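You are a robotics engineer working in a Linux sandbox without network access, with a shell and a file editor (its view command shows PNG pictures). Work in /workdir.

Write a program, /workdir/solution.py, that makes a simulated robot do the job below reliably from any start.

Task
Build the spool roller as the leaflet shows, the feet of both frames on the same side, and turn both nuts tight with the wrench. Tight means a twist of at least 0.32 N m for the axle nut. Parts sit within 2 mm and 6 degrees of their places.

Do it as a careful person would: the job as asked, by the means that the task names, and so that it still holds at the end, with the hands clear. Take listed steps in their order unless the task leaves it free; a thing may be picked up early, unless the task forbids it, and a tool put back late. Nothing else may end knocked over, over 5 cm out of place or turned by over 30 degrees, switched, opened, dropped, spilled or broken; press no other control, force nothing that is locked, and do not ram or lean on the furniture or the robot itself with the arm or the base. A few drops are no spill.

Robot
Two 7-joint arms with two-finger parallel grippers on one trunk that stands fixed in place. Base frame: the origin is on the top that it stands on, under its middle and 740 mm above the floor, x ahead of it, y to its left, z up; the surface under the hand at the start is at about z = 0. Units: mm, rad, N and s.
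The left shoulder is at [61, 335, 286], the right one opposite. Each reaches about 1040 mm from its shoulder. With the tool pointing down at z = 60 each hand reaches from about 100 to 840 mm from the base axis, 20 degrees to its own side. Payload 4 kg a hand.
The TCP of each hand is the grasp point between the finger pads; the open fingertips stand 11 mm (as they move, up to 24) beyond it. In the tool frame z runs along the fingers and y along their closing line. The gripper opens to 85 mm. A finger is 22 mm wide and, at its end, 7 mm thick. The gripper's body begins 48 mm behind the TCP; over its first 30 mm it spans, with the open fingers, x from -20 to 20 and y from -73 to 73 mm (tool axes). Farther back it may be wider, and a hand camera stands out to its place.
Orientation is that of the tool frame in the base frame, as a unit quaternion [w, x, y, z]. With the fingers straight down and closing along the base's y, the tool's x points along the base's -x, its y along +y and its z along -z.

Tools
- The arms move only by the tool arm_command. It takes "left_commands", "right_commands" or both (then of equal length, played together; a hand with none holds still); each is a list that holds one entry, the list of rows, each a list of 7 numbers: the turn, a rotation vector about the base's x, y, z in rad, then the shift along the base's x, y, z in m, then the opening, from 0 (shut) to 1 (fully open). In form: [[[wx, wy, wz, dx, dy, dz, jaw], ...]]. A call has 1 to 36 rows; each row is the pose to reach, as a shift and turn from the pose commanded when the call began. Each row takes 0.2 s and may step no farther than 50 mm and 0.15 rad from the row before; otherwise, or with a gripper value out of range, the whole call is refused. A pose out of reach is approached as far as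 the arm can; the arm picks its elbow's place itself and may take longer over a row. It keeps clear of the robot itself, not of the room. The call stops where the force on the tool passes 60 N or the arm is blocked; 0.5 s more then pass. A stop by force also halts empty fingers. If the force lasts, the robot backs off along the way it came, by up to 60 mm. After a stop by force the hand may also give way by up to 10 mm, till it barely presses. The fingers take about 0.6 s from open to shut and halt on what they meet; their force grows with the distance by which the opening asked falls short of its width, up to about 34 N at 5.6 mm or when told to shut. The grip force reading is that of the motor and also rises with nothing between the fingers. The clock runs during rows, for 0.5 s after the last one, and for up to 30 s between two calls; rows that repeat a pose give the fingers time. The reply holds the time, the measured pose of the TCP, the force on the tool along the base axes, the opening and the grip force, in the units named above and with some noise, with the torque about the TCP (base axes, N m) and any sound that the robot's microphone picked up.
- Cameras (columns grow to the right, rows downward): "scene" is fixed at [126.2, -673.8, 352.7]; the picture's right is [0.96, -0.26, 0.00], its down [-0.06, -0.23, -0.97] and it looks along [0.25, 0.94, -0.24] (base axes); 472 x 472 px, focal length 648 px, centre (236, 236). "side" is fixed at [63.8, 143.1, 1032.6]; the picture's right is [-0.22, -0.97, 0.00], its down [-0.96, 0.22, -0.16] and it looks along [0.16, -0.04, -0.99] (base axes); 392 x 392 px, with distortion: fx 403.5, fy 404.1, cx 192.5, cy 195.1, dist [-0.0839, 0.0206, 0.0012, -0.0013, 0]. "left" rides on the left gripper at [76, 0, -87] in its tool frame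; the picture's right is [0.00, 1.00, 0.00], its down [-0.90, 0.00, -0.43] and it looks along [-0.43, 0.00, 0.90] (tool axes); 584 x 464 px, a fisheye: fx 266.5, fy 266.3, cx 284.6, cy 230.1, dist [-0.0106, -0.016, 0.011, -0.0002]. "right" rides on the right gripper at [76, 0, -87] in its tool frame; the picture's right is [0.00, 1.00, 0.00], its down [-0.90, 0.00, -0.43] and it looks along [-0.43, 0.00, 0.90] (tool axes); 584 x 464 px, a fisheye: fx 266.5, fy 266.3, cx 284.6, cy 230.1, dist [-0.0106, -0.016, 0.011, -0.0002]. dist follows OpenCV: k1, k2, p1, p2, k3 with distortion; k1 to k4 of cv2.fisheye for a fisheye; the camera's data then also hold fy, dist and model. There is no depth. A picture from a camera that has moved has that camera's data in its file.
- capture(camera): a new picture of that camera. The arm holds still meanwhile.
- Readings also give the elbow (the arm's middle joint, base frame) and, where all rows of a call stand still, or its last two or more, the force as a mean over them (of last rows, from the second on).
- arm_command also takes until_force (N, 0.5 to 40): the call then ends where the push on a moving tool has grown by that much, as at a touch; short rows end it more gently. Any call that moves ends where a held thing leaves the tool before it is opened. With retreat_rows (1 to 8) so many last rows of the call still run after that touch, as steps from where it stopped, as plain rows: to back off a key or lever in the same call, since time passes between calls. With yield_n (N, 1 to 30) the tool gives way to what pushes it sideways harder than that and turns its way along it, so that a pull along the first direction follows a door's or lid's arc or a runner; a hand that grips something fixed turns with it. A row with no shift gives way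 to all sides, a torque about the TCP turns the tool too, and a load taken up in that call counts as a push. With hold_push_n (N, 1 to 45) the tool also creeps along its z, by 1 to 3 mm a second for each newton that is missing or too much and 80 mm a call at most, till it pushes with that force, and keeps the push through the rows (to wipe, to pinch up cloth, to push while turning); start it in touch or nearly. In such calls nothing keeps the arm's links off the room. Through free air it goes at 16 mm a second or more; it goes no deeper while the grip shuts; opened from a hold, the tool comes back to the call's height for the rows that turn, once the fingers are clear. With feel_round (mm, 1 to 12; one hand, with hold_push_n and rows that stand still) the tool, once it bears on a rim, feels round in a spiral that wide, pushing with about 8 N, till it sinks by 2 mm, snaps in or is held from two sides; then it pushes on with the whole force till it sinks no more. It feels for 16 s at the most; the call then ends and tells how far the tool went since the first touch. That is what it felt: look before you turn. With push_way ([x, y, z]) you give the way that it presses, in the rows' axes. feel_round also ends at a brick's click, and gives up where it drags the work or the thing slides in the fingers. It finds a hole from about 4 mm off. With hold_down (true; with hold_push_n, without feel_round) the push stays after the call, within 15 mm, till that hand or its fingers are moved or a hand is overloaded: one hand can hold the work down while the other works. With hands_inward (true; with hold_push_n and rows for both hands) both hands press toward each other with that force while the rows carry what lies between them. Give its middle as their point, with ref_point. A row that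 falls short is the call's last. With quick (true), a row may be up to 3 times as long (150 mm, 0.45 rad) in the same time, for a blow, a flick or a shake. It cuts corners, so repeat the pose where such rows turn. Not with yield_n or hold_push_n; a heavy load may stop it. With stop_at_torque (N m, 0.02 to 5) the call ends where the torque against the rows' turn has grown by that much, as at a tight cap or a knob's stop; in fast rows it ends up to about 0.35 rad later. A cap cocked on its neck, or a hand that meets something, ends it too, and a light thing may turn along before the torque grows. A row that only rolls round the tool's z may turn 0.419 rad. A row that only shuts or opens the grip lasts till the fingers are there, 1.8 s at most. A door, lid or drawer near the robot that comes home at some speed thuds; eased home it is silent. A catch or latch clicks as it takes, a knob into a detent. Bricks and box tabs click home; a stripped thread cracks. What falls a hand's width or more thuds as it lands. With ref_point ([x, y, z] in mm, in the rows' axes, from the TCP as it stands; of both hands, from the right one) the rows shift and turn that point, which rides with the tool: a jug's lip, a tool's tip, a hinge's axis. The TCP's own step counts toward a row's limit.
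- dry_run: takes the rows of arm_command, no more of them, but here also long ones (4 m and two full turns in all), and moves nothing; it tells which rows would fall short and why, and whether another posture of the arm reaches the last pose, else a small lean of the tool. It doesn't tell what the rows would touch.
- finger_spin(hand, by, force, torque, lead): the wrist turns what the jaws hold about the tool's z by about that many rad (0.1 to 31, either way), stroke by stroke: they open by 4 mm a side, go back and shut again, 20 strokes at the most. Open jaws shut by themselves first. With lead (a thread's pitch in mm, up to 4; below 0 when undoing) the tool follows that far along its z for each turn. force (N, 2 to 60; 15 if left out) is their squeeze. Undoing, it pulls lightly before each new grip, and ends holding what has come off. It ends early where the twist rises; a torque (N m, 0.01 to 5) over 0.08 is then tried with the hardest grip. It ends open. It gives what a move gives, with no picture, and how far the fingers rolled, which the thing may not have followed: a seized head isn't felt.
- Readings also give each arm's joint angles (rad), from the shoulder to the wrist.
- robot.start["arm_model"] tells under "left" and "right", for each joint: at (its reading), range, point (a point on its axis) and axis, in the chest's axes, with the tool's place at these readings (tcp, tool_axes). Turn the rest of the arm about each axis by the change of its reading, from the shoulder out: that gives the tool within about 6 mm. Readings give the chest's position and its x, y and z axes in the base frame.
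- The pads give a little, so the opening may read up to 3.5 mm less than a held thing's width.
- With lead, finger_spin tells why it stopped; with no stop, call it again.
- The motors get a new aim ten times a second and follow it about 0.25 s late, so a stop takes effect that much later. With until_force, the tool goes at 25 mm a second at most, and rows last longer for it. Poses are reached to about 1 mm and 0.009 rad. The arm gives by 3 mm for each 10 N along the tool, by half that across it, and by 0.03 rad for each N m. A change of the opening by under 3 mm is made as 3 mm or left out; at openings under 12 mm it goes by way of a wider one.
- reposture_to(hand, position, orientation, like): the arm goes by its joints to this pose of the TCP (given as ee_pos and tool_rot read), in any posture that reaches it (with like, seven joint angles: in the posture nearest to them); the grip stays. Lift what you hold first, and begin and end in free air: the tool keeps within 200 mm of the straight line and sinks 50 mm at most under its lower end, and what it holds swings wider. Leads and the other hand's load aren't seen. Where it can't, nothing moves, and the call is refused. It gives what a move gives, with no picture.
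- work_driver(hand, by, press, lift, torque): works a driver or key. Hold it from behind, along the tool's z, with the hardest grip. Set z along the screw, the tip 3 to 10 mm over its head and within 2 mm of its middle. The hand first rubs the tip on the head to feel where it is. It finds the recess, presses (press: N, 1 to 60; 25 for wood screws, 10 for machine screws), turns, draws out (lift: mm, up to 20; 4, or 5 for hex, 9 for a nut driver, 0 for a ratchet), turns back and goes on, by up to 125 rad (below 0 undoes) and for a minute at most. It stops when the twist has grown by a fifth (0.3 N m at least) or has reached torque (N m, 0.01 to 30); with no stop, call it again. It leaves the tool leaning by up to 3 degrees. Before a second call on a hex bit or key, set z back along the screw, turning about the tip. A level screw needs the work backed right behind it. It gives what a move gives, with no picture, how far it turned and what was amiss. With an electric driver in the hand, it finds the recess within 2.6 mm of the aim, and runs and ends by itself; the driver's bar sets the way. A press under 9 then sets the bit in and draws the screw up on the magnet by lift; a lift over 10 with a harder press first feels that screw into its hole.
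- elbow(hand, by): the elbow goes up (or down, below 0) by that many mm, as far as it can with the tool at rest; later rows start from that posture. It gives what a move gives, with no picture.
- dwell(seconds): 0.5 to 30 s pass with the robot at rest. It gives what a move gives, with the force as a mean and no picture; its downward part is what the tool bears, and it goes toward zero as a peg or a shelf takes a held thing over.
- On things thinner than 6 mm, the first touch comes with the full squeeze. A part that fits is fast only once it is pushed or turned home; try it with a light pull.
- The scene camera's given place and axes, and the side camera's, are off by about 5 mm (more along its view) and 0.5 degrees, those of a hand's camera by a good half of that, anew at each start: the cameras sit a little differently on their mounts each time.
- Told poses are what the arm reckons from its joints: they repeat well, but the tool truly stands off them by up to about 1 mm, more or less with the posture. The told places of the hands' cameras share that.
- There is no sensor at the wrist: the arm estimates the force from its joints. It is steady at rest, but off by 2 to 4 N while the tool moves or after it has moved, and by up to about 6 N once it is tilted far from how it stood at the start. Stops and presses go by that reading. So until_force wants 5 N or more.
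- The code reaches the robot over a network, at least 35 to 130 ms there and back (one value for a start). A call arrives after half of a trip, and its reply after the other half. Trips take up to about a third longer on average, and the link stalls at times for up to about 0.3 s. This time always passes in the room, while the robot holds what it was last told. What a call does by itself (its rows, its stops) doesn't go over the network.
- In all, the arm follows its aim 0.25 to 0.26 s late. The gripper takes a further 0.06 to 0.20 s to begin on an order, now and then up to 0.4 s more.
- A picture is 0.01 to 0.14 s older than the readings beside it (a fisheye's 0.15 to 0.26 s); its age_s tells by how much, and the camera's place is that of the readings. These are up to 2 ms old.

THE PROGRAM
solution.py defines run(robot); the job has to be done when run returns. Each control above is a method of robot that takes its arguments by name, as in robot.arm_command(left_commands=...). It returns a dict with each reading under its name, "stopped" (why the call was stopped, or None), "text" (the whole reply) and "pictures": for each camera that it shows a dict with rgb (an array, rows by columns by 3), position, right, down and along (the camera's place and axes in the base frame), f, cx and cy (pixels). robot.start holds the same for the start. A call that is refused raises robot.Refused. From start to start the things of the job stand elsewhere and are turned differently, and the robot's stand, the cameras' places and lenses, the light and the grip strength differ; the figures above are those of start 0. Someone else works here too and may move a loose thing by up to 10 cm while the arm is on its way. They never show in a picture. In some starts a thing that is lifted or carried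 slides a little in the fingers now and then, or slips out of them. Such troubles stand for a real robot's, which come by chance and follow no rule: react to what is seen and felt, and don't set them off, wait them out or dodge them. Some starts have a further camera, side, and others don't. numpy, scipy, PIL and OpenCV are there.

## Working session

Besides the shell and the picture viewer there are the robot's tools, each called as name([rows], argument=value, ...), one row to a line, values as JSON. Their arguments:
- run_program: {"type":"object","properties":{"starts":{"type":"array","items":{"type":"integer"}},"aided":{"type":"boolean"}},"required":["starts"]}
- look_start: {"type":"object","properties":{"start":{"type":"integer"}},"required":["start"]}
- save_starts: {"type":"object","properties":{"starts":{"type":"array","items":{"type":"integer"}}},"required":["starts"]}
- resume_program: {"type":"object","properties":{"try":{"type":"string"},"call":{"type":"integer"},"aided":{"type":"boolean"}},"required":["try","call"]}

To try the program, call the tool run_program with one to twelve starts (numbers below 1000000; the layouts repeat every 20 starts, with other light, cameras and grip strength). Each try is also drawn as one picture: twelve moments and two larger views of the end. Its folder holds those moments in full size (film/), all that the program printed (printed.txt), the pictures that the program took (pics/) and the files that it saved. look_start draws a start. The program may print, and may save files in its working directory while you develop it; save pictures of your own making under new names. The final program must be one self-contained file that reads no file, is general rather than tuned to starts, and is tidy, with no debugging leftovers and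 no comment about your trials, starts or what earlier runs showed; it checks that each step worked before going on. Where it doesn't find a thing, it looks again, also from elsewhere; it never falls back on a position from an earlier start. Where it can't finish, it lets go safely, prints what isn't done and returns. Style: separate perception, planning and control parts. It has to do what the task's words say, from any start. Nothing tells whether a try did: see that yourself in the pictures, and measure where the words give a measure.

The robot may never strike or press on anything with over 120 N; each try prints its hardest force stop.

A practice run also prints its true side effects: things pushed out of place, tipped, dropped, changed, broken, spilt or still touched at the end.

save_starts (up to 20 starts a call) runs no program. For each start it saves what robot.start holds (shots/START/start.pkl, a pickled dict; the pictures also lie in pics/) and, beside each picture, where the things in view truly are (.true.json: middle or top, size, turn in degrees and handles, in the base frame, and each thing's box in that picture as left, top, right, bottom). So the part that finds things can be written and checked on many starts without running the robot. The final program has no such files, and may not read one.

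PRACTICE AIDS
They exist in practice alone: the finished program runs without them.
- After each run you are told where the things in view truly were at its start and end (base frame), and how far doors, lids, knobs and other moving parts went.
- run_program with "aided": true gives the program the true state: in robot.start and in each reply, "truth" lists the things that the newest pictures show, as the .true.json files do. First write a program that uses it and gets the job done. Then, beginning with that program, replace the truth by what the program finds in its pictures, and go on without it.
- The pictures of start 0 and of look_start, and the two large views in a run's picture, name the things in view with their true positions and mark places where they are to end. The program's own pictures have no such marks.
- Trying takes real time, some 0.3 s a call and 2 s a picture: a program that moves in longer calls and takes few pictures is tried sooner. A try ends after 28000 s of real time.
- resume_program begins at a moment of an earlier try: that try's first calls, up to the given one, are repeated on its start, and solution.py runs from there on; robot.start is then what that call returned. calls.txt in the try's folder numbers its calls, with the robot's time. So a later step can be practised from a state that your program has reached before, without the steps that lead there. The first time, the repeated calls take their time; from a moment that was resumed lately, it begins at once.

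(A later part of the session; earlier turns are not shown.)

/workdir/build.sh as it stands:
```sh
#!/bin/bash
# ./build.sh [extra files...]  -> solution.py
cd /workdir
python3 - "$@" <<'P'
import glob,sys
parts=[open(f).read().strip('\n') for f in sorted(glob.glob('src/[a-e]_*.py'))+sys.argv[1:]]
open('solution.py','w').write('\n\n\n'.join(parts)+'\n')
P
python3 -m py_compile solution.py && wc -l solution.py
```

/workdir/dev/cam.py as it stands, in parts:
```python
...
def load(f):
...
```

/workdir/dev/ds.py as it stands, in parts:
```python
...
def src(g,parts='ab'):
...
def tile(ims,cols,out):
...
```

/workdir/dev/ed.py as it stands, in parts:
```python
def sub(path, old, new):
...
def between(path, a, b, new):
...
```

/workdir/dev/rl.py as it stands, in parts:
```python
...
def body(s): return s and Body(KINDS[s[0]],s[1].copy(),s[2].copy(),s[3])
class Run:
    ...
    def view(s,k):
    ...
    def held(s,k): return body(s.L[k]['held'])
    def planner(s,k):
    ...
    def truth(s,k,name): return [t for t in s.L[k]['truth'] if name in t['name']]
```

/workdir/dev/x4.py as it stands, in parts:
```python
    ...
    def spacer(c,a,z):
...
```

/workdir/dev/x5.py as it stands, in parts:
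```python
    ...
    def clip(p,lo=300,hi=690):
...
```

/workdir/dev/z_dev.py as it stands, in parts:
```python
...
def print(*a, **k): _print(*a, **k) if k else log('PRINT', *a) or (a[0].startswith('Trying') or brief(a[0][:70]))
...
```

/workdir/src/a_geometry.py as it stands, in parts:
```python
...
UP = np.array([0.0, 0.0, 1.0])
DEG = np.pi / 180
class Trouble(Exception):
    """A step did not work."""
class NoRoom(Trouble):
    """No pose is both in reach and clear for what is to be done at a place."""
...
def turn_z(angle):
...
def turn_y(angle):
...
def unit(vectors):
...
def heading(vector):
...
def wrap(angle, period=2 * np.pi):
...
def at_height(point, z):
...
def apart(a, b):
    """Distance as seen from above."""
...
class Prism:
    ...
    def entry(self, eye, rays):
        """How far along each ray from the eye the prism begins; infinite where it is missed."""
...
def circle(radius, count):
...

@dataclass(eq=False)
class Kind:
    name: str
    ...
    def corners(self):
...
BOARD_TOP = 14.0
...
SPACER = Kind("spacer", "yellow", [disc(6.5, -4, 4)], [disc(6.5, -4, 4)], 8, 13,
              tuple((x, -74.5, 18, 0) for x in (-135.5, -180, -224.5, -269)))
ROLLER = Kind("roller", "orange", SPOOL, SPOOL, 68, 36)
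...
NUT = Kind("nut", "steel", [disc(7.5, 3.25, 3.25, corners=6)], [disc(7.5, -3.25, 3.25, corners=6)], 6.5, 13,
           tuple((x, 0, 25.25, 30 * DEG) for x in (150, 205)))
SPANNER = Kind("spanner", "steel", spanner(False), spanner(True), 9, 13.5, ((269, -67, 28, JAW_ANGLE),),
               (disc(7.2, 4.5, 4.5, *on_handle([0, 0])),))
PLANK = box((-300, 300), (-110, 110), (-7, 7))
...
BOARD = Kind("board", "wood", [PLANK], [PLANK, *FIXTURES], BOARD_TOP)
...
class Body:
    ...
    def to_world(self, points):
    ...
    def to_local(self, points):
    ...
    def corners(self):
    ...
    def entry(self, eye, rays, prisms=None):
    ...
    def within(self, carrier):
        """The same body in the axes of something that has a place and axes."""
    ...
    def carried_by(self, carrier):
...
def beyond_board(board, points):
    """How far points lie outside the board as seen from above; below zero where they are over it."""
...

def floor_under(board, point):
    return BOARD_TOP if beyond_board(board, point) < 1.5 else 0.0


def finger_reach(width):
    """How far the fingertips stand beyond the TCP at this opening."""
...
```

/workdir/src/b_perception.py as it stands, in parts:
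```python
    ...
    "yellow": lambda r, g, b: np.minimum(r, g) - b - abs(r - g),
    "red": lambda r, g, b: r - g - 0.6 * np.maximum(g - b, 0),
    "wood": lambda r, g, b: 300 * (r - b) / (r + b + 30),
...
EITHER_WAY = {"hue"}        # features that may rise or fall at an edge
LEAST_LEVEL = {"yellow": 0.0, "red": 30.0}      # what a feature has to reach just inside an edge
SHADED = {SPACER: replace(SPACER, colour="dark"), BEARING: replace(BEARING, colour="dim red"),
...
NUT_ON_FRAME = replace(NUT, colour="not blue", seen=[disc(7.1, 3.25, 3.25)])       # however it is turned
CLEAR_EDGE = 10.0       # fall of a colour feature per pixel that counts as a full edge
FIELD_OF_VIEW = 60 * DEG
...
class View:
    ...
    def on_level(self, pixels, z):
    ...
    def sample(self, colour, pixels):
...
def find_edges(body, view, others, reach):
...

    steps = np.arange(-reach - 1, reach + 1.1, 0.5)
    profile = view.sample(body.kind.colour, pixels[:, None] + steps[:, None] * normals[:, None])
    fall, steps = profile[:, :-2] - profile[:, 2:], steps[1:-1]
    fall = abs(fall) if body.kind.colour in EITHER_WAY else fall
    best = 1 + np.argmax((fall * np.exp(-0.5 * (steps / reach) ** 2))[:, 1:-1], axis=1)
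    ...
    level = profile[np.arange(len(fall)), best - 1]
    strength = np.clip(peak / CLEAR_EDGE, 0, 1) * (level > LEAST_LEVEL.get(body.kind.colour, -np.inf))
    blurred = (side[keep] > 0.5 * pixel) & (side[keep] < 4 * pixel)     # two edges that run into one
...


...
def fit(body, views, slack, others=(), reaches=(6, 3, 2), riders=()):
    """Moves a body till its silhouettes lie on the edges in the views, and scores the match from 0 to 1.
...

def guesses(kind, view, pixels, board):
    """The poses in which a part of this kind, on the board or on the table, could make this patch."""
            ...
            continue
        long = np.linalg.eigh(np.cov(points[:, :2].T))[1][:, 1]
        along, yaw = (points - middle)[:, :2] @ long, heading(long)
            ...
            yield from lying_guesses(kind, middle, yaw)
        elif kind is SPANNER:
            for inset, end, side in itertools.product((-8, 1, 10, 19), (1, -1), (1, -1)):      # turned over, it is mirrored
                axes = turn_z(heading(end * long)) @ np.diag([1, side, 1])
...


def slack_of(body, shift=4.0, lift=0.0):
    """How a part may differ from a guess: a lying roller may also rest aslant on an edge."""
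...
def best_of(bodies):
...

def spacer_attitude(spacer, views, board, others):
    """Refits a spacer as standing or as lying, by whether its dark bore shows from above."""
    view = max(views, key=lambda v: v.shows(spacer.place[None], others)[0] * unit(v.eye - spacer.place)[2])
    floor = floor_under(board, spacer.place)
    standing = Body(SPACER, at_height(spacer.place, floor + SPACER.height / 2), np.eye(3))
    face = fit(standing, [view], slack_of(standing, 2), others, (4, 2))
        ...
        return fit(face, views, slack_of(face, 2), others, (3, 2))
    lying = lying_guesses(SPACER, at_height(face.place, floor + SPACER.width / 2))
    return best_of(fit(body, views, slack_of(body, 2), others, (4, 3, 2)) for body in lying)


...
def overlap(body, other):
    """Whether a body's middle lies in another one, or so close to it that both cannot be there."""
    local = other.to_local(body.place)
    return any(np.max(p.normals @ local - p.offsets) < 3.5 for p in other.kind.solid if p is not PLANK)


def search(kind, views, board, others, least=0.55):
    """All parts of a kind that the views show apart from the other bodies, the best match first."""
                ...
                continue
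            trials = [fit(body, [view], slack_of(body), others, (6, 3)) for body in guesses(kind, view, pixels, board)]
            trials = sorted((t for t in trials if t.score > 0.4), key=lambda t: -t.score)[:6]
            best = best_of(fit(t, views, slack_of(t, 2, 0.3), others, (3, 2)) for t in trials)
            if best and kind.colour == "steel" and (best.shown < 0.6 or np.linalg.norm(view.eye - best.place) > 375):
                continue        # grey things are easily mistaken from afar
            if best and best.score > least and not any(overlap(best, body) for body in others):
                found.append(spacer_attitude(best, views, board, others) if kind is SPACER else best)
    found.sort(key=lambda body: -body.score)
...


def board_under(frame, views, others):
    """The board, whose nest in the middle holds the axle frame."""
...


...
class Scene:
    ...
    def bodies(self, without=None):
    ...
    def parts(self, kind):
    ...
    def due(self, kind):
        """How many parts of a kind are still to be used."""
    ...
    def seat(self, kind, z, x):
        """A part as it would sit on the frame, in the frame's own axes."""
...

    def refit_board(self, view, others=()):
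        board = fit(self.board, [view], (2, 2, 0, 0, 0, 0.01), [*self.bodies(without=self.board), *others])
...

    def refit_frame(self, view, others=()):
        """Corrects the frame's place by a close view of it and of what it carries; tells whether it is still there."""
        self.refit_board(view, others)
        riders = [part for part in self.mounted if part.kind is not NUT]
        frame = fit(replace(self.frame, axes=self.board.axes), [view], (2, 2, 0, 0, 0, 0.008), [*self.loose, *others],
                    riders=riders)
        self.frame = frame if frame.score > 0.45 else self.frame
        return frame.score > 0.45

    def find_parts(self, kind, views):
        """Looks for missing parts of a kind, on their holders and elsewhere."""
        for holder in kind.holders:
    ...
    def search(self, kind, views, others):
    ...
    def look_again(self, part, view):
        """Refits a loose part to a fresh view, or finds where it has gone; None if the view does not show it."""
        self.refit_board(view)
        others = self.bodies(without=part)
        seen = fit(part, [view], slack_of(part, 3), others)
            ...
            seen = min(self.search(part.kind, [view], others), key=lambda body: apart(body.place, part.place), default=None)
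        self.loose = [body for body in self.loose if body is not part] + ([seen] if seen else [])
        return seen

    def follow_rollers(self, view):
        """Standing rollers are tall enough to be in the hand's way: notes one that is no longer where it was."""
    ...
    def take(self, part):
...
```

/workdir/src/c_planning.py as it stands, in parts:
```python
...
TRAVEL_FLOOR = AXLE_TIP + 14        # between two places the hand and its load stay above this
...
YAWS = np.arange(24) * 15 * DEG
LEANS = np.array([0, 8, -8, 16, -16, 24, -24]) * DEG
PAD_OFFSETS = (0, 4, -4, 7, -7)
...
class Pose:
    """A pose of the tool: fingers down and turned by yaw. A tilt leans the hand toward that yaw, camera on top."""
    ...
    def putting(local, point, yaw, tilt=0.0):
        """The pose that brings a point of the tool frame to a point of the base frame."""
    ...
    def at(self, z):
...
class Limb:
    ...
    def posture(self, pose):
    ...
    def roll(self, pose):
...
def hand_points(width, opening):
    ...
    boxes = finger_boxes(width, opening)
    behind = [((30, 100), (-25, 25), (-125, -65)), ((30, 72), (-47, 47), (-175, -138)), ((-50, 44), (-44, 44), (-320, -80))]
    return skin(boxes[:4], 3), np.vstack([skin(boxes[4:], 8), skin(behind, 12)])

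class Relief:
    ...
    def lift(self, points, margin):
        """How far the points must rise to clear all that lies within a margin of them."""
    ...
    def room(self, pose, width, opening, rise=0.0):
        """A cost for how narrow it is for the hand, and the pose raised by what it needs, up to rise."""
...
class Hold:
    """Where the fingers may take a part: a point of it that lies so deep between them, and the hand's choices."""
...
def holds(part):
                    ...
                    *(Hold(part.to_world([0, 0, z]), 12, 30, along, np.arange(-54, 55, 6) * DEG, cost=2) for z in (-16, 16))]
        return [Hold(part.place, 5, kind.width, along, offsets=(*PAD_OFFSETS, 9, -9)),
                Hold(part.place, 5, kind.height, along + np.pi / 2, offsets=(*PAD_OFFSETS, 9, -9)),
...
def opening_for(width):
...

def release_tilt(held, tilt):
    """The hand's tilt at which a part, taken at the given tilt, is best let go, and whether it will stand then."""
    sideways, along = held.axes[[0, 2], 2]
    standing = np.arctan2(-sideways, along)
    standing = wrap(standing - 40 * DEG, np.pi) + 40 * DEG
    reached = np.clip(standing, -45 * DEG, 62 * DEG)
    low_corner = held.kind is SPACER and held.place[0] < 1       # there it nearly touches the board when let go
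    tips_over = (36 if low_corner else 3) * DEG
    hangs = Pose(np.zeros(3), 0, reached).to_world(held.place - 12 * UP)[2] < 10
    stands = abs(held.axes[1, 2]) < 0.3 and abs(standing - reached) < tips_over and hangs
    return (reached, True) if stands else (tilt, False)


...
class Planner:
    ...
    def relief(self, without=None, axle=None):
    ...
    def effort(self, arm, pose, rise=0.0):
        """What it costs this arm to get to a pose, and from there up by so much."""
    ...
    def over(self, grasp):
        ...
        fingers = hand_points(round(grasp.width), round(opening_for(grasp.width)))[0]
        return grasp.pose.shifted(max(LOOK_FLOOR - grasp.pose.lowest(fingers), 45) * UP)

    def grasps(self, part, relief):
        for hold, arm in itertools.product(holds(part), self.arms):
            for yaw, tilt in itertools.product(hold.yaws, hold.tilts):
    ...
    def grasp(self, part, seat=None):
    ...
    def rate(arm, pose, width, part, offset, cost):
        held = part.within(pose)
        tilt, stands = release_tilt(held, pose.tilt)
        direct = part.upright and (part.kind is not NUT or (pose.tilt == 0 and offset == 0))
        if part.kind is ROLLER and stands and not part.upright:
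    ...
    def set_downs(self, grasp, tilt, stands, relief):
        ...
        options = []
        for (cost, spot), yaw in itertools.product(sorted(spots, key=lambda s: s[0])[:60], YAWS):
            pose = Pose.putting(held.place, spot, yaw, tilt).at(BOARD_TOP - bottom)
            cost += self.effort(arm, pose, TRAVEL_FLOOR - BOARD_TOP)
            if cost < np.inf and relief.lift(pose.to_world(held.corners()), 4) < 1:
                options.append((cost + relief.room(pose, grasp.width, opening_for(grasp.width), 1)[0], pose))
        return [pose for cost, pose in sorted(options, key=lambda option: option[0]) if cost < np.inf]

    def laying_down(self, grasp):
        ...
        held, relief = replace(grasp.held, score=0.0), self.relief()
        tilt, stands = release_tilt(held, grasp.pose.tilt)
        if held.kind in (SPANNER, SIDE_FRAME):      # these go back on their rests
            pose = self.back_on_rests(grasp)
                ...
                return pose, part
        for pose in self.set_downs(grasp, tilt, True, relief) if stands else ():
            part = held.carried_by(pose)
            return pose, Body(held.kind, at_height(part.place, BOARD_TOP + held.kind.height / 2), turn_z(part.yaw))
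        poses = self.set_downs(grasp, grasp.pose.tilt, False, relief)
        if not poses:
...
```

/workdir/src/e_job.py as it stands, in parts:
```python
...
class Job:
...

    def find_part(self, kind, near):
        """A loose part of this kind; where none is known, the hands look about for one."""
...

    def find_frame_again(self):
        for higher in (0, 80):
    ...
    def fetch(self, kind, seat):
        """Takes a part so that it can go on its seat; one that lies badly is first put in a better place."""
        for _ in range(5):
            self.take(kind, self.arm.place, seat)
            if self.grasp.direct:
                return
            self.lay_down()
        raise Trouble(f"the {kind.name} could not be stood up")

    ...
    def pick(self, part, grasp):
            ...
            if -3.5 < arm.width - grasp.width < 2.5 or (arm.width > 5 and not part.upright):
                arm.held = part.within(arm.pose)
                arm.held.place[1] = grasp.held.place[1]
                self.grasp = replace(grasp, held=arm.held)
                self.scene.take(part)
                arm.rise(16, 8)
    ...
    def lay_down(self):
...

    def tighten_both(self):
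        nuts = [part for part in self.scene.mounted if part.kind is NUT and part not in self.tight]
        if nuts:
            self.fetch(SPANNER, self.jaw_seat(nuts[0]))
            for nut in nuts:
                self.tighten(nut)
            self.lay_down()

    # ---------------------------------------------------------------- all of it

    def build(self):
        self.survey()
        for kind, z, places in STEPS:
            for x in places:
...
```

```bash
cd /workdir && python3 - <<'P'
import sys; sys.path.insert(0,'dev')
from ed import *
sub('a','''def floor_under(board, point):
    return BOARD_TOP if beyond_board(board, point) < 1.5 else 0.0
''','''def tops_around(bodies, point, radius, far=1e5):
    """How high the bodies reach on a circle round a point, as seen from above."""
    eye = at_height(point, far)
    rays = unit(point + circle(radius, 6) - eye)
    return np.maximum(far - np.min([body.entry(eye, rays) for body in bodies], axis=0), 0)
''')
sub('b','''    "red": lambda r, g, b: r - g''','''    "dim yellow": lambda r, g, b: 200 * (np.minimum(r, g) - b - 0.6 * abs(r - g)) / (r + g + b + 40) - 0.4 * b,
    "red": lambda r, g, b: r - g''')
sub('b','''LEAST_LEVEL = {"yellow": 0.0, "red": 30.0}      # what''','''LEAST_LEVEL = {"yellow": 0.0, "dim yellow": -20.0, "red": 30.0}     # what''')
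sub('b','''CLEAR_EDGE = 10.0 ''','''LEDGES = (22.0, 99.5, 116.0)    # a small part that falls may come to rest on a frame or on a mounted roller
CLEAR_EDGE = 10.0 ''')
sub('b','''    steps = np.arange(-reach - 1, reach + 1.1, 0.5)
    profile = view.sample(body.kind.colour, pixels''','''    colour = "dim yellow" if body.kind is SPACER and not body.upright else body.kind.colour     # its ends are in shade
    steps = np.arange(-reach - 1, reach + 1.1, 0.5)
    profile = view.sample(colour, pixels''')
sub('b','abs(fall) if body.kind.colour in EITHER_WAY','abs(fall) if colour in EITHER_WAY')
sub('b','LEAST_LEVEL.get(body.kind.colour, -np.inf)','LEAST_LEVEL.get(colour, -np.inf)')
between('b','def guesses(kind, view, pixels, board):','        long = np.linalg.eigh','''def bears(floor, place, board, others):
    """Whether there is something to rest on at this height and place."""
    if floor in LEDGES:
        return any(abs(tops_around(others, place, 3) - floor) < 1.6)
    return board is None or (beyond_board(board, place) < 5 if floor else -5 < beyond_board(board, place) < 220)


def guesses(kind, view, pixels, board, others):
    """The poses in which a part of this kind, resting on the board, the table or a ledge, could make this patch."""
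    size = np.ptp(kind.corners, axis=0)
    face = np.mean([(prism.low + prism.high) / 2 for prism in kind.seen])
    floors = (BOARD_TOP, 0.0) + LEDGES * (size.max() < 30) if board else (BOARD_TOP,)
    for floor, lying in itertools.product(floors, (False, True) if kind in (SPACER, ROLLER) else (False,)):
        z = floor + (kind.width if lying else kind.height) / 2
        points = view.on_level(pixels, z + face)
        middle = at_height(points.mean(axis=0), z)
        if not bears(floor, middle, board, others):
            continue
''')
sub('b','''    floor = floor_under(board, spacer.place)
''','''    floor = spacer.place[2] - (SPACER.height if spacer.upright else SPACER.width) / 2
''')
sub('b','np.max(p.normals @ local - p.offsets) < 3.5 for','np.max(p.normals @ local - p.offsets) < 2.5 for')
sub('b','''            trials = [fit(body, [view], slack_of(body), others, (6, 3)) for body in guesses(kind, view, pixels, board)]
            trials = sorted((t for t in trials if t.score > 0.4), key=lambda t: -t.score)[:6]
''','''            trials = (fit(body, [view], slack_of(body), others, (6, 3)) for body in guesses(kind, view, pixels, board, others))
            trials = [t for t in trials if t.score > 0.4 and not any(overlap(t, body) for body in others)]
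            trials = sorted(trials, key=lambda t: -t.score)[:6]
''')
sub('b','''            if best and best.score > least and not any(overlap(best, body) for body in others):
''','''            if best and best.score > least:
''')
between('b','    def refit_board(self','    def find_parts','''    def refit_frame(self, view, others=()):
        """Corrects the frame's place by a close view of it and of what it carries; tells whether it is still there."""
        board = fit(self.board, [view], (2, 2, 0, 0, 0, 0.01), [*self.bodies(without=self.board), *others])
        axes = board.axes if board.score > 0.5 else self.board.axes     # the board's long edges show the turn best
        riders = [part for part in self.mounted if part.kind is not NUT]
        frame = fit(replace(self.frame, axes=axes), [view], (2, 2, 0, 0, 0, 0.008), [*self.loose, *others], riders=riders)
        if frame.score > 0.45:
            self.frame, self.board = frame, Body(BOARD, at_height(frame.place, self.board.place[2]), axes)
        return frame.score > 0.45

''')
sub('b','''        self.refit_board(view)
        others = self.bodies(without=part)''','''        others = self.bodies(without=part)''')
sub('b','''        self.loose = [body for body in self.loose if body is not part] + ([seen] if seen else [])
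        return seen
''','''        if seen and seen.place[2] < BOARD_TOP:
            seen = beside_board(seen, self.board)
        self.loose = [body for body in self.loose if body is not part] + ([seen] if seen else [])
        return seen
''')
sub('b','''def board_under(frame''','''def beside_board(part, board):
    """A part on the table, moved out of the board if it was seen to reach into that."""
    local = board.to_local(part.place)
    across = np.argmax(abs(local[:2]) - PLANK.outline.max(axis=0))
    lacking = max(-beyond_board(board, part.corners()).min(), 0)
    return replace(part, place=part.place + min(lacking, 1.5) * np.sign(local[across]) * board.axes[:, across])


def board_under(frame''')
# planning
between('c','''        return [Hold(part.place, 5, kind.width, along, offsets=(*PAD''','''    if kind is SPANNER:
        return [Hold(on_spanner''','''        return [Hold(part.place, 5, kind.width * np.cos(aslant) + kind.height * abs(np.sin(aslant)), along + aslant,
                     offsets=(*PAD_OFFSETS, 9, -9, 10.5, -10.5), cost=min(6 * abs(np.sin(2 * aslant)), 3))
                for aslant in np.array([0, -7, 7, -15, 15, -45, 45, -75, 75, 90]) * DEG]
''')
sub('c','''def release_tilt(held, tilt):
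    """The hand's tilt at which a part, taken at the given tilt, is best let go, and whether it will stand then."""
    sideways, along = held.axes[[0, 2], 2]
    standing = np.arctan2(-sideways, along)
    standing = wrap(standing - 40 * DEG, np.pi) + 40 * DEG
    reached = np.clip(standing, -45 * DEG, 62 * DEG)
    low_corner = held.kind is SPACER and held.place[0] < 1       # there it nearly touches the board when let go
    tips_over = (36 if low_corner else 3) * DEG
    hangs = Pose(np.zeros(3), 0, reached).to_world(held.place - 12 * UP)[2] < 10
    stands = abs(held.axes[1, 2]) < 0.3 and abs(standing - reached) < tips_over and hangs
    return (reached, True) if stands else (tilt, False)
''','''def standing_tilts(held):
    """The hand's tilts at which a held part will stand when it is let go, the best first."""
    sideways, along = held.axes[[0, 2], 2]
    standing = wrap(np.arctan2(-sideways, along) - 40 * DEG, np.pi) + 40 * DEG
    low_corner = held.kind is SPACER and held.place[0] < 1       # there it nearly touches the board when let go
    rights_itself = (43 if low_corner else 3) * DEG
    tilts = sorted({np.clip(standing, -45 * DEG, most * DEG) for most in (62, 55, 48)}, reverse=True)
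    return [tilt for tilt in tilts if abs(held.axes[1, 2]) < 0.3 and abs(standing - tilt) < rights_itself
            and Pose(np.zeros(3), 0, tilt).to_world(held.place - 12 * UP)[2] < 10]


def squared_up(held, width):
    """A lying spacer as it sits between pads that closed to this width: by its ends, or by its barrel."""
    return replace(held, axes=(turn_z(np.pi / 2) if width < 10.5 else np.eye(3)) @ turn_y(np.pi / 2))
''')
sub('c','''        tilt, stands = release_tilt(held, pose.tilt)
        direct''','''        stands = bool(standing_tilts(held))
        direct''')
sub('c','''        for (cost, spot), yaw in itertools.product(sorted(spots, key=lambda s: s[0])[:60], YAWS):
            pose = Pose.putting(held.place, spot, yaw, tilt).at(BOARD_TOP - bottom)
            cost += self.effort(arm, pose, TRAVEL_FLOOR - BOARD_TOP)
            if cost < np.inf and relief.lift(pose.to_world(held.corners()), 4) < 1:
                options.append((cost + relief.room(pose, grasp.width, opening_for(grasp.width), 1)[0], pose))
        return [pose for cost, pose in sorted(options, key=lambda option: option[0]) if cost < np.inf]
''','''        for rank, (worth, spot) in enumerate(sorted(spots, key=lambda s: s[0])):
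            for yaw in YAWS if rank < 60 or len(options) < 10 else ():
                pose = Pose.putting(held.place, spot, yaw, tilt).at(BOARD_TOP - bottom)
                cost = worth + self.effort(arm, pose, TRAVEL_FLOOR - BOARD_TOP)
                if cost < np.inf and relief.lift(pose.to_world(held.corners()), 4) < 1:
                    cost += relief.room(pose, grasp.width, opening_for(grasp.width), 1)[0]
                    options += [(cost, pose)] * bool(cost < np.inf)
        return [pose for _, pose in sorted(options, key=lambda option: option[0])]
''')
sub('c','''        tilt, stands = release_tilt(held, grasp.pose.tilt)
        if held.kind in (SPANNER''','''        if held.kind in (SPANNER''')
sub('c','''        for pose in self.set_downs(grasp, tilt, True, relief) if stands else ():
            part = held.carried_by(pose)
            return pose, Body(held.kind, at_height(part.place, BOARD_TOP + held.kind.height / 2), turn_z(part.yaw))
''','''        for tilt in standing_tilts(held):
            for pose in self.set_downs(grasp, tilt, True, relief)[:1]:
                part = held.carried_by(pose)
                return pose, Body(held.kind, at_height(part.place, BOARD_TOP + held.kind.height / 2), turn_z(part.yaw))
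''')
P
grep -n "floor_under\|release_tilt" src/*.py dev/mock.py
```

```text
dev/mock.py:68:        return b.place[2]-b.corners()[:,2].min()+floor_under(s.sc.board,b.place)
```

```bash
cd /workdir && python3 - <<'P'
import sys; sys.path.insert(0,'dev')
from ed import *
between('c','def squared_up(held, width):','@dataclass\nclass Grasp','''def squared_up(spacer, yaw, width):
    """A lying spacer between pads that have closed to this width: they hold it by its ends, or by its barrel."""
    return replace(spacer, axes=turn_z(yaw + 90 * DEG * (width < 10.5)) @ turn_y(90 * DEG))


''')
sub('b','''    return best_of(fit(body, views, slack_of(body, 2), others, (4, 3, 2)) for body in lying)
''','''    return max((fit(body, views, slack_of(body, 2), others, (4, 3, 2)) for body in lying),
               key=lambda body: body.score + 0.1 * abs(body.axes[:, 2] @ spacer.axes[:, 2]))
''')
sub('b','''at_height(face.place, floor + SPACER.width / 2))''','''at_height(face.place, floor + SPACER.width / 2), heading(spacer.axes[:, 2]))''')
sub('b','def spacer_attitude(spacer, views, board, others):','def spacer_attitude(spacer, views, board, others):')
between('e','    def find_part(self, kind, near):','    def find_frame_again','''    def look_for(self, kind, count, stations, near, facing=np.pi / 2):
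        """Looks from these stations, the nearest first, till so many loose parts of a kind are known."""
        scene = self.scene
        for eye in sorted(map(self.station, stations), key=lambda eye: apart(eye, near)):
            if len(scene.parts(kind)) < count:
                view = self.look_from(eye, self.arms, scene.board.yaw + facing)
                scene.follow_rollers(view)
                scene.find_parts(kind, [view])

    def find_part(self, kind, near):
        """The loose part of a kind that is nearest to a place; where none is known, the hands look about for one."""
        scene = self.scene
        self.look_for(kind, 1, STATIONS, near)
        self.look_for(kind, 1, FAR_STATIONS, near)
        if not scene.parts(kind):
            scene.emptied = []
            self.look_for(kind, 1, STATIONS + FAR_STATIONS, near, -np.pi / 2)
        if not scene.parts(kind):
            raise Trouble(f"no {kind.name} was found")
        return min(scene.parts(kind), key=lambda part: apart(part.place, near))

''')
sub('e','''        for _ in range(5):
            self.take(kind, self.arm.place, seat)
            if self.grasp.direct:
                return
            self.lay_down()
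''','''        near = seat.carried_by(self.scene.frame).place      # a part that fell close by must go before it is built over
        self.look_for(kind, self.scene.due(kind), STATIONS, near)
        for _ in range(5):
            self.take(kind, near, seat)
            if self.grasp.direct:
                return
            self.lay_down()
            near = self.arm.place
''')
sub('e','''                arm.held = part.within(arm.pose)
                arm.held.place[1] = grasp.held.place[1]
                self.grasp = replace(grasp, held=arm.held)
''','''                gripped = squared_up(part, arm.pose.yaw, arm.width) if part.kind is SPACER and not part.upright else part
                arm.held = gripped.within(arm.pose)
                arm.held.place[1] = grasp.held.place[1]
                self.grasp = replace(grasp, held=arm.held, width=grasp.width if part.upright else arm.width)
''')
between('e','    def tighten_both(self):','    # ---------------------------------------------------------------- all of it','''    def tighten_both(self):
        """Tightens the nuts that are not tight yet, and sees to it that the spanner is put away."""
        nuts = [part for part in self.scene.mounted if part.kind is NUT and part not in self.tight]
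        if nuts:
            self.fetch(SPANNER, self.jaw_seat(nuts[0]))
        elif not self.scene.parts(SPANNER):
            self.take(SPANNER, self.arm.place)
        for nut in nuts:
            self.tighten(nut)
        if self.arm.held:
            self.lay_down()

''')
P
./build.sh && cat > dev/t36.py <<'P'
from rl import *
import time
# 156: find the spacer on the frame and plan
r=Run('012_start156')
for k in (15,16,17,18):
    sc=r.scene(k); v=r.view(k); t=time.time()
    f=sc.search(SPACER,[v],sc.bodies()); print(k,r.L[k]['why'][:25],[(b.place.round(1),b.upright,round(b.score,2)) for b in f],round(time.time()-t,1))
pl=r.planner(15); sc=pl.scene; p=Body(SPACER,np.array([241.,-94,26]),np.eye(3)); sc.loose.append(p)
g=pl.grasp(p,sc.seat(SPACER,26,50).carried_by(sc.frame)); print(g.arm.side,g.pose,g.held.place,g.cost,g.direct)
# edge spacers
for st,ks in ((159,(37,42,44)),(160,(35,36,42,47)),(161,(17,18,19,20,21,22,23,24)),(162,(47,)),(155,(15,))):
  r=Run('012_start%d'%st)
  for k in ks:
    v=r.view(k); pl=r.planner(k); sc=pl.scene; sc.board=Body(BOARD,at_height(sc.frame.place,7),sc.board.axes)
    t=min([t for t in r.truth(k,'spacer')],key=lambda t:apart(t['centre'],v.tcp))
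    p=min(sc.parts(SPACER),key=lambda b:apart(b.place,t['centre'])); seen=sc.look_again(p,v); t0=time.time()
    try:
        g=pl.grasp(seen); s='%s %s yaw %.0f tilt %.0f held %s cost %.1f stands %s'%(g.arm.side,g.pose.place.round(1),g.pose.yaw/DEG,g.pose.tilt/DEG,g.held.place.round(1),g.cost,g.stands)
        t1=time.time(); sc.loose.remove(seen); pose,part=pl.laying_down(g); s+=' -> %s t%.0f %s  %.1fs %.1fs'%(pose.place.round(),pose.tilt/DEG,part.upright,t1-t0,time.time()-t1)
    except Trouble as e: s=str(e)
    print(st,k,'err',(seen.place-t['centre']).round(1),'axis err %.0f s%.2f'%(wrap(heading(seen.axes[:,2])-(t['yaw']+90)*DEG,np.pi)/DEG,seen.score),s)
P
cd dev; python3 t36.py
```

```text
2030 solution.pyTraceback (most recent call last):
  File "/workdir/dev/t36.py", line 7, in <module>
    f=sc.search(SPACER,[v],sc.bodies()); print(k,r.L[k]['why'][:25],[(b.place.round(1),b.upright,round(b.score,2)) for b in f],round(time.time()-t,1))
  File "/workdir/src/b_perception.py", line 493, in search
    found = search(kind, views, self.board, others)
  File "/workdir/src/b_perception.py", line 337, in search
    trials = [t for t in trials if t.score > 0.4 and not any(overlap(t, body) for body in others)]
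                         ^^^^^^
  File "/workdir/src/b_perception.py", line 336, in <genexpr>
    trials = (fit(body, [view], slack_of(body), others, (6, 3)) for body in guesses(kind, view, pixels, board, others))
                                                                            ~~~~~~~^^^^^^^^^^^^^^^^^^^^^^^^^^^^^^^^^^^
  File "/workdir/src/b_perception.py", line 256, in guesses
    floors = (BOARD_TOP, 0.0) + LEDGES * (size.max() < 30) if board else (BOARD_TOP,)
                                ~~~~~~~^~~~~~~~~~~~~~~~~~~
TypeError: can't multiply sequence by non-int of type 'numpy.bool'
```

```bash
cd /workdir && python3 - <<'P'
import sys; sys.path.insert(0,'dev')
from ed import *
sub('b','(BOARD_TOP, 0.0) + LEDGES * (size.max() < 30) if board else (BOARD_TOP,)','(BOARD_TOP, 0.0, *(LEDGES if size.max() < 30 else ())) if board else (BOARD_TOP,)')
P
cd dev; python3 t36.py
```

```text
15 inspect<mount<build<run [(array([240.8, -94.4,  26. ]), np.True_, np.float64(0.89))] 0.3
16 look_from<inspect<mount<b [(array([240.8, -93.9,  26. ]), np.True_, np.float64(0.83))] 0.3
17 look_from<inspect<mount<b [(array([240.5, -93.6,  26. ]), np.True_, np.float64(0.62))] 0.2
18 take<fetch<attempt<mount [(array([241.1, -94.2,  26. ]), np.True_, np.float64(0.96))] 0.2Traceback (most recent call last):
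  File "/workdir/dev/t36.py", line 9, in <module>
    g=pl.grasp(p,sc.seat(SPACER,26,50).carried_by(sc.frame)); print(g.arm.side,g.pose,g.held.place,g.cost,g.direct)
  File "/workdir/src/c_planning.py", line 347, in grasp
    raise NoRoom(f"take the {part.kind.name}", (seat if grasps else part).place)
rl.NoRoom: found no way to take the spacer
```

```bash
cd /workdir && cat > dev/t37.py <<'P'
from rl import *
import time, collections
r=Run('012_start156')
pl=r.planner(15); sc=pl.scene; p=Body(SPACER,np.array([241.,-94,26]),np.eye(3)); sc.loose.append(p)
rel=pl.relief(without=p); hold=holds(p)[0]
for tilt in np.array([8,-8,16,-16,24,-24,32,-32,40,-40])*DEG:
  for arm in pl.arms:
    row=''
    for yaw in YAWS:
        pad=np.array([0,0,finger_reach(13)-6]); pose=Pose.putting(pad,hold.point,yaw,tilt)
        q=arm.limb.posture(pose); bad=[i for i in range(7) if not arm.limb.LIMITS[i,0]<=q[i]<=arm.limb.LIMITS[i,1]]
        ok=any(rel.room(Pose.putting(pad+[o,0,0],hold.point,yaw,tilt),13,22.5,2.5)[0]<np.inf for o in PAD_OFFSETS)
        row+=' '+(str(bad[0]) if bad else 'r' if np.isinf(pl.effort(arm,pose,126)) else '.')+('+' if ok else ' ')
    print('%3.0f %s'%(tilt/DEG,arm.side[0]),row)
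P
cd dev; python3 t37.py
```

```text
  8 r  .  .  3  3  3  3  .  .  .  .  .  .  1  1  1  1  1  1  1  1  .  .  .  . 
  8 l  .  .  .  .  .  .  .  .  .  .  .  .  .  .  .  .  .  .  3  3  3  3  .  . 
 -8 r  1  1  1  1  1  1  1  1  .  .  .  .  .  .  .  .  .  .  .  .  .  .  .  . 
 -8 l  .  .  .  .  .  .  .  .  .  .  .  .  .  .  .  .  .  .  .  3  3  .  .  . 
 16 r  .  3  3  3  3  3  3  .  .  .  .  .  .  0  0  0  0  0  0  .  .  .  .  . 
 16 l  .  .  .  .  .  .  1  1  1  1  .  .  .  .  .  .  .  .  3  3  3  3  .  . 
-16 r  .  0  0  0  0  0  0  .  .  .  .  .  .  .  .  .  .  .  .  .  .  .  .  . 
-16 l  .  .  .  .  .  .  .  .  .  .  .  .  .  .  .  .  .  .  1  1  1  1  .  . 
 24 r  .  3  3  3  3  3  3  .  .  .  .  .  0  0  0  0  0  0  0  0  .  .  .  . 
 24 l  .  .  .  .  .  .  1  1  1  1  .  6  6  6  .  5  5  .  3  3  3  3  .  . 
-24 r  0  0  0  0  0  0  0  0  .  .  .  .  .  .  .  .  .  .  .  .  .  .  .  . 
-24 l  6  6  .  5  5  .  .  .  .  .  .  .  .  .  .  .  .  .  1  1  1  1  .  6 
 32 r  3  3  3  3  3  3  3  3  .  .  3  3  0  0+ 0  0  0  0  0  0  3  3  .  . 
 32 l  .  .  .  .  .  .  3  2  2  3  6  6  6  6+ 5  5  5  5  3  3  3  3  .  . 
-32 r  0  0+ 0  0  0  0  0  0  .  .  .  .  .  .  .  .  .  .  .  .  .  .  6  6 
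-32 l  6  6+ 5  5  5  5  .  .  .  .  .  .  .  .  .  .  .  .  .  2  2  .  6  6 
 40 r  3  3  3  3  3  3  3  3  3  3  3  3  0  0+ 0  0  0  0  0  0  3  3  3  3 
 40 l  .  .  .  .  .  3  3  0  0  3  3  6  6  6+ 5  5  5  5  3  3  3  3  .  . 
-40 r  0  0+ 0  0  0  0  0  0  .  .  .  .  .  .  .  .  .  .  .  .  .  6  6  6 
-40 l  6  6+ 5  5  5  5  r  r  r  r  .  .  .  .  .  .  .  .  .  0  0  6  6  6 
```

```bash
cd /workdir && ls runs/012_start154/ runs/012_start154/film | head -40; cat runs/012_start154/film/*.json 2>/dev/null | head -5; python3 - <<'P'
import json; print(json.load(open('/workdir/start0/pics/000_scene.json')))
P
```

```text
runs/012_start154/:
calls.txt
film
film.png
log.txt
looks.pkl
pics
printed.txt
solution.py

runs/012_start154/film:
00_0s.png
01_35s.png
02_78s.png
03_121s.png
04_175s.png
05_248s.png
06_314s.png
07_436s.png
08_607s.png
09_841s.png
10_1051s.png
11_1226s.png
{'position': [126.2, -673.8, 352.7], 'right': [0.965, -0.2624, 0.0], 'down': [-0.0624, -0.2293, -0.9713], 'along': [0.2549, 0.9373, -0.2377], 'f': 648.4, 'cx': 236.0, 'cy': 236.0, 'age_s': 0.042}
```

View /workdir/start0/pics/000_scene.png

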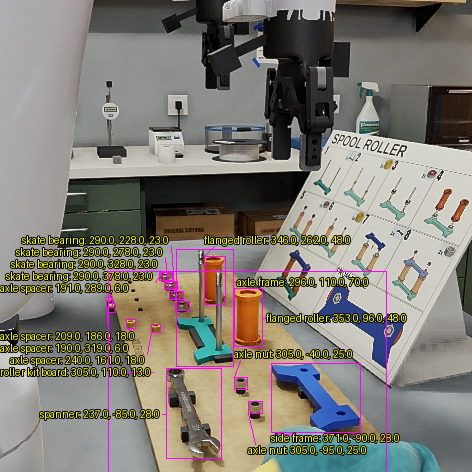

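```bash
cd /workdir && cat > dev/t38.py <<'P'
from ds import *
S=globals(); src(S,'a-e')
ims=[]
for n in (0,2,4,6,9,13):
    st=pickle.load(open(f'/workdir/shots/{n}/start.pkl','rb')); pic=st['pictures']['scene']; s=4
    R=Rotation.from_quat(np.roll(st['right_tool_rot'],-1)).as_matrix(); p=np.array(st['right_ee_pos'])
    A=np.array([pic[k] for k in ('right','down','along')])
    def pr(P):
        l=(np.array(P,float)@R.T+p-pic['position'])@A.T; return (l[...,:2]/l[...,2:]*pic['f']+[pic['cx'],pic['cy']]+.5)*s
    im=cv2.resize(pic['rgb'][...,::-1].copy(),None,fx=s,fy=s,interpolation=cv2.INTER_CUBIC)
    for z in range(0,-200,-20):
        for x in (-50,-38,-20,0,20,38,50): cv2.circle(im,tuple(pr([x,0,z]).astype(int)),2,(0,0,255) if z%100 else (0,255,0),-1)
    c=pr([0,0,-70]).astype(int); im=cv2.copyMakeBorder(im,400,400,400,400,0)[c[1]+400-330:c[1]+400+330,c[0]+400-280:c[0]+400+250]
    if im.shape[:2]==(660,530): ims.append(im)
tile(ims[:3],3,'/workdir/pics/a.png')
P
cd dev; python3 t38.py
```

```text
(no output)
```

View /workdir/pics/a.png

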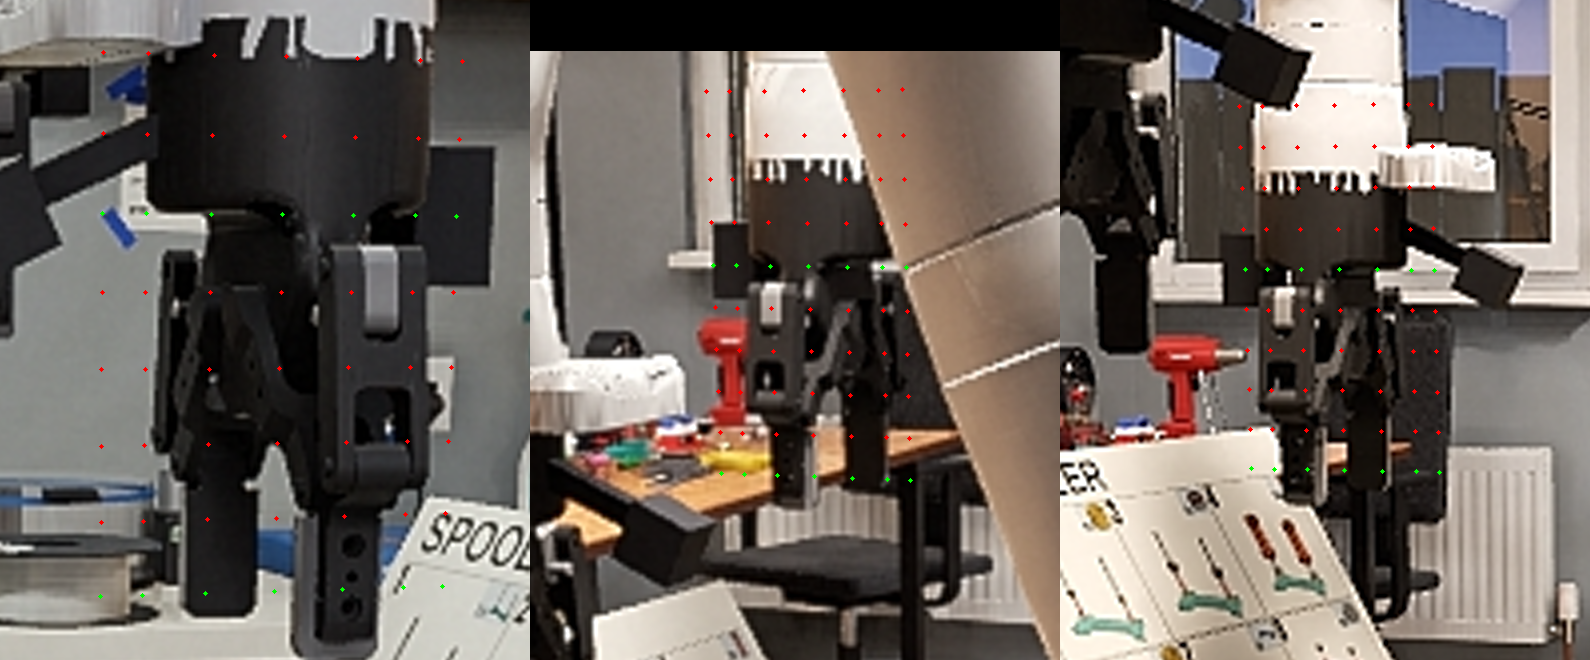

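```bash
cd /workdir && python3 - <<'P'
import sys; sys.path.insert(0,'dev')
from ed import *
sub('c','''    behind = [((30, 100), (-25, 25), (-125, -65)), ((30, 72), (-47, 47), (-175, -138)), ((-50, 44), (-44, 44), (-320, -80))]
''','''    behind = [((55, 100), (-25, 25), (-115, -66)), ((36, 60), (-14, 14), (-128, -92)), ((30, 75), (-47, 47), (-175, -138)),
              ((-52, -28), (-26, 26), (-122, -79)), ((-42, 42), (-44, 44), (-140, -96)), ((-48, 46), (-46, 46), (-320, -140))]
''')
sub('c','LEANS = np.array([0, 8, -8, 16, -16, 24, -24]) * DEG','LEANS = np.array([0, 8, -8, 16, -16, 24, -24, 32, -32]) * DEG')
sub('c','''                return grasp
        raise NoRoom(f"take''','''                return grasp
        if grasps and abs(grasps[0].pose.tilt) > 10 * DEG:
            return replace(grasps[0], direct=False)
        raise NoRoom(f"take''')
P
cd dev; python3 t37.py
```

```text
  8 r  .  .  3  3  3  3  .  .  .  .  .  .  1  1  1  1  1  1  1  1  .  .  .  . 
  8 l  .  .  .  .  .  .  .  .  .  .  .  .  .  .  .  .  .  .  3  3  3  3  .  . 
 -8 r  1  1  1  1  1  1  1  1  .  .  .  .  .  .  .  .  .  .  .  .  .  .  .  . 
 -8 l  .  .  .  .  .  .  .  .  .  .  .  .  .  .  .  .  .  .  .  3  3  .  .  . 
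 16 r  .  3  3  3  3  3  3  .  .  .  .  .  .  0  0  0  0  0  0  .  .  .  .  . 
 16 l  .  .  .  .  .  .  1  1  1  1  .  .  .  .  .  .  .  .  3  3  3  3  .  . 
-16 r  .  0  0  0  0  0  0  .  .  .  .  .  .  .  .  .  .  .  .  .  .  .  .  . 
-16 l  .  .  .  .  .  .  .  .  .  .  .  .  .  .  .  .  .  .  1  1  1  1  .  . 
 24 r  .  3  3  3  3  3  3  .  .  .  .  .  0  0  0  0  0  0  0  0  .  .  .  . 
 24 l  .  .  .  .  .  .  1  1  1  1  .  6  6  6  .  5  5  .  3  3  3  3  .  . 
-24 r  0  0  0  0  0  0  0  0  .  .  .  .  .  .  .  .  .  .  .  .  .  .  .  . 
-24 l  6  6  .  5  5  .  .  .  .  .  .  .  .  .  .  .  .  .  1  1  1  1  .  6 
 32 r  3  3  3  3  3  3  3  3  .  .  3  3  0  0+ 0  0  0  0  0  0  3  3  .  . 
 32 l  .  .  .  .  .  .  3  2  2  3  6  6  6  6+ 5  5  5  5  3  3  3  3  .  . 
-32 r  0  0+ 0  0  0  0  0  0  .  .  .  .  .  .  .  .  .  .  .  .  .  .  6  6 
-32 l  6  6+ 5  5  5  5  .  .  .  .  .  .  .  .  .  .  .  .  .  2  2  .  6  6 
 40 r  3  3  3  3  3  3  3  3  3  3  3  3  0  0+ 0  0  0  0  0  0  3  3  3  3 
 40 l  .  .  .  .  .  3  3  0  0  3  3  6  6  6+ 5  5  5  5  3  3  3  3  .  . 
-40 r  0  0+ 0  0  0  0  0  0  .  .  .  .  .  .  .  .  .  .  .  .  .  6  6  6 
-40 l  6  6+ 5  5  5  5  r  r  r  r  .  .  .  .  .  .  .  .  .  0  0  6  6  6 
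```

```bash
cd /workdir && sed -i 's/22.5,2.5)/22.5,2.5+3*abs(np.sin(tilt)))/' dev/t37.py && cd dev && python3 t37.py | sed -n 5,16p
```

```text
 16 r  .  3  3  3  3  3  3  .  .  .  .  .  .  0+ 0  0  0  0  0  .  .  .  .  . 
 16 l  .  .  .  .  .  .  1  1  1  1  .  .  .  .+ .  .  .  .  3  3  3  3  .  . 
-16 r  .  0+ 0  0  0  0  0  .  .  .  .  .  .  .  .  .  .  .  .  .  .  .  .  . 
-16 l  .  .+ .  .  .  .  .  .  .  .  .  .  .  .  .  .  .  .  1  1  1  1  .  . 
 24 r  .  3  3  3  3  3  3  .  .  .  .  .  0  0+ 0  0  0  0  0  0  .  .  .  . 
 24 l  .  .  .  .  .  .  1  1  1  1  .  6  6  6+ .  5  5  .  3  3  3  3  .  . 
-24 r  0  0+ 0  0  0  0  0  0  .  .  .  .  .  .  .  .  .  .  .  .  .  .  .  . 
-24 l  6  6+ .  5  5  .  .  .  .  .  .  .  .  .  .  .  .  .  1  1  1  1  .  6 
 32 r  3  3  3  3  3  3  3  3  .  .  3  3  0  0+ 0  0  0  0  0  0  3  3  .  . 
 32 l  .  .  .  .  .  .  3  2  2  3  6  6  6  6+ 5  5  5  5  3  3  3  3  .  . 
-32 r  0  0+ 0  0  0  0  0  0  .  .  .  .  .  .  .  .  .  .  .  .  .  .  6  6 
-32 l  6  6+ 5  5  5  5  .  .  .  .  .  .  .  .  .  .  .  .  .  2  2  .  6  6 
```

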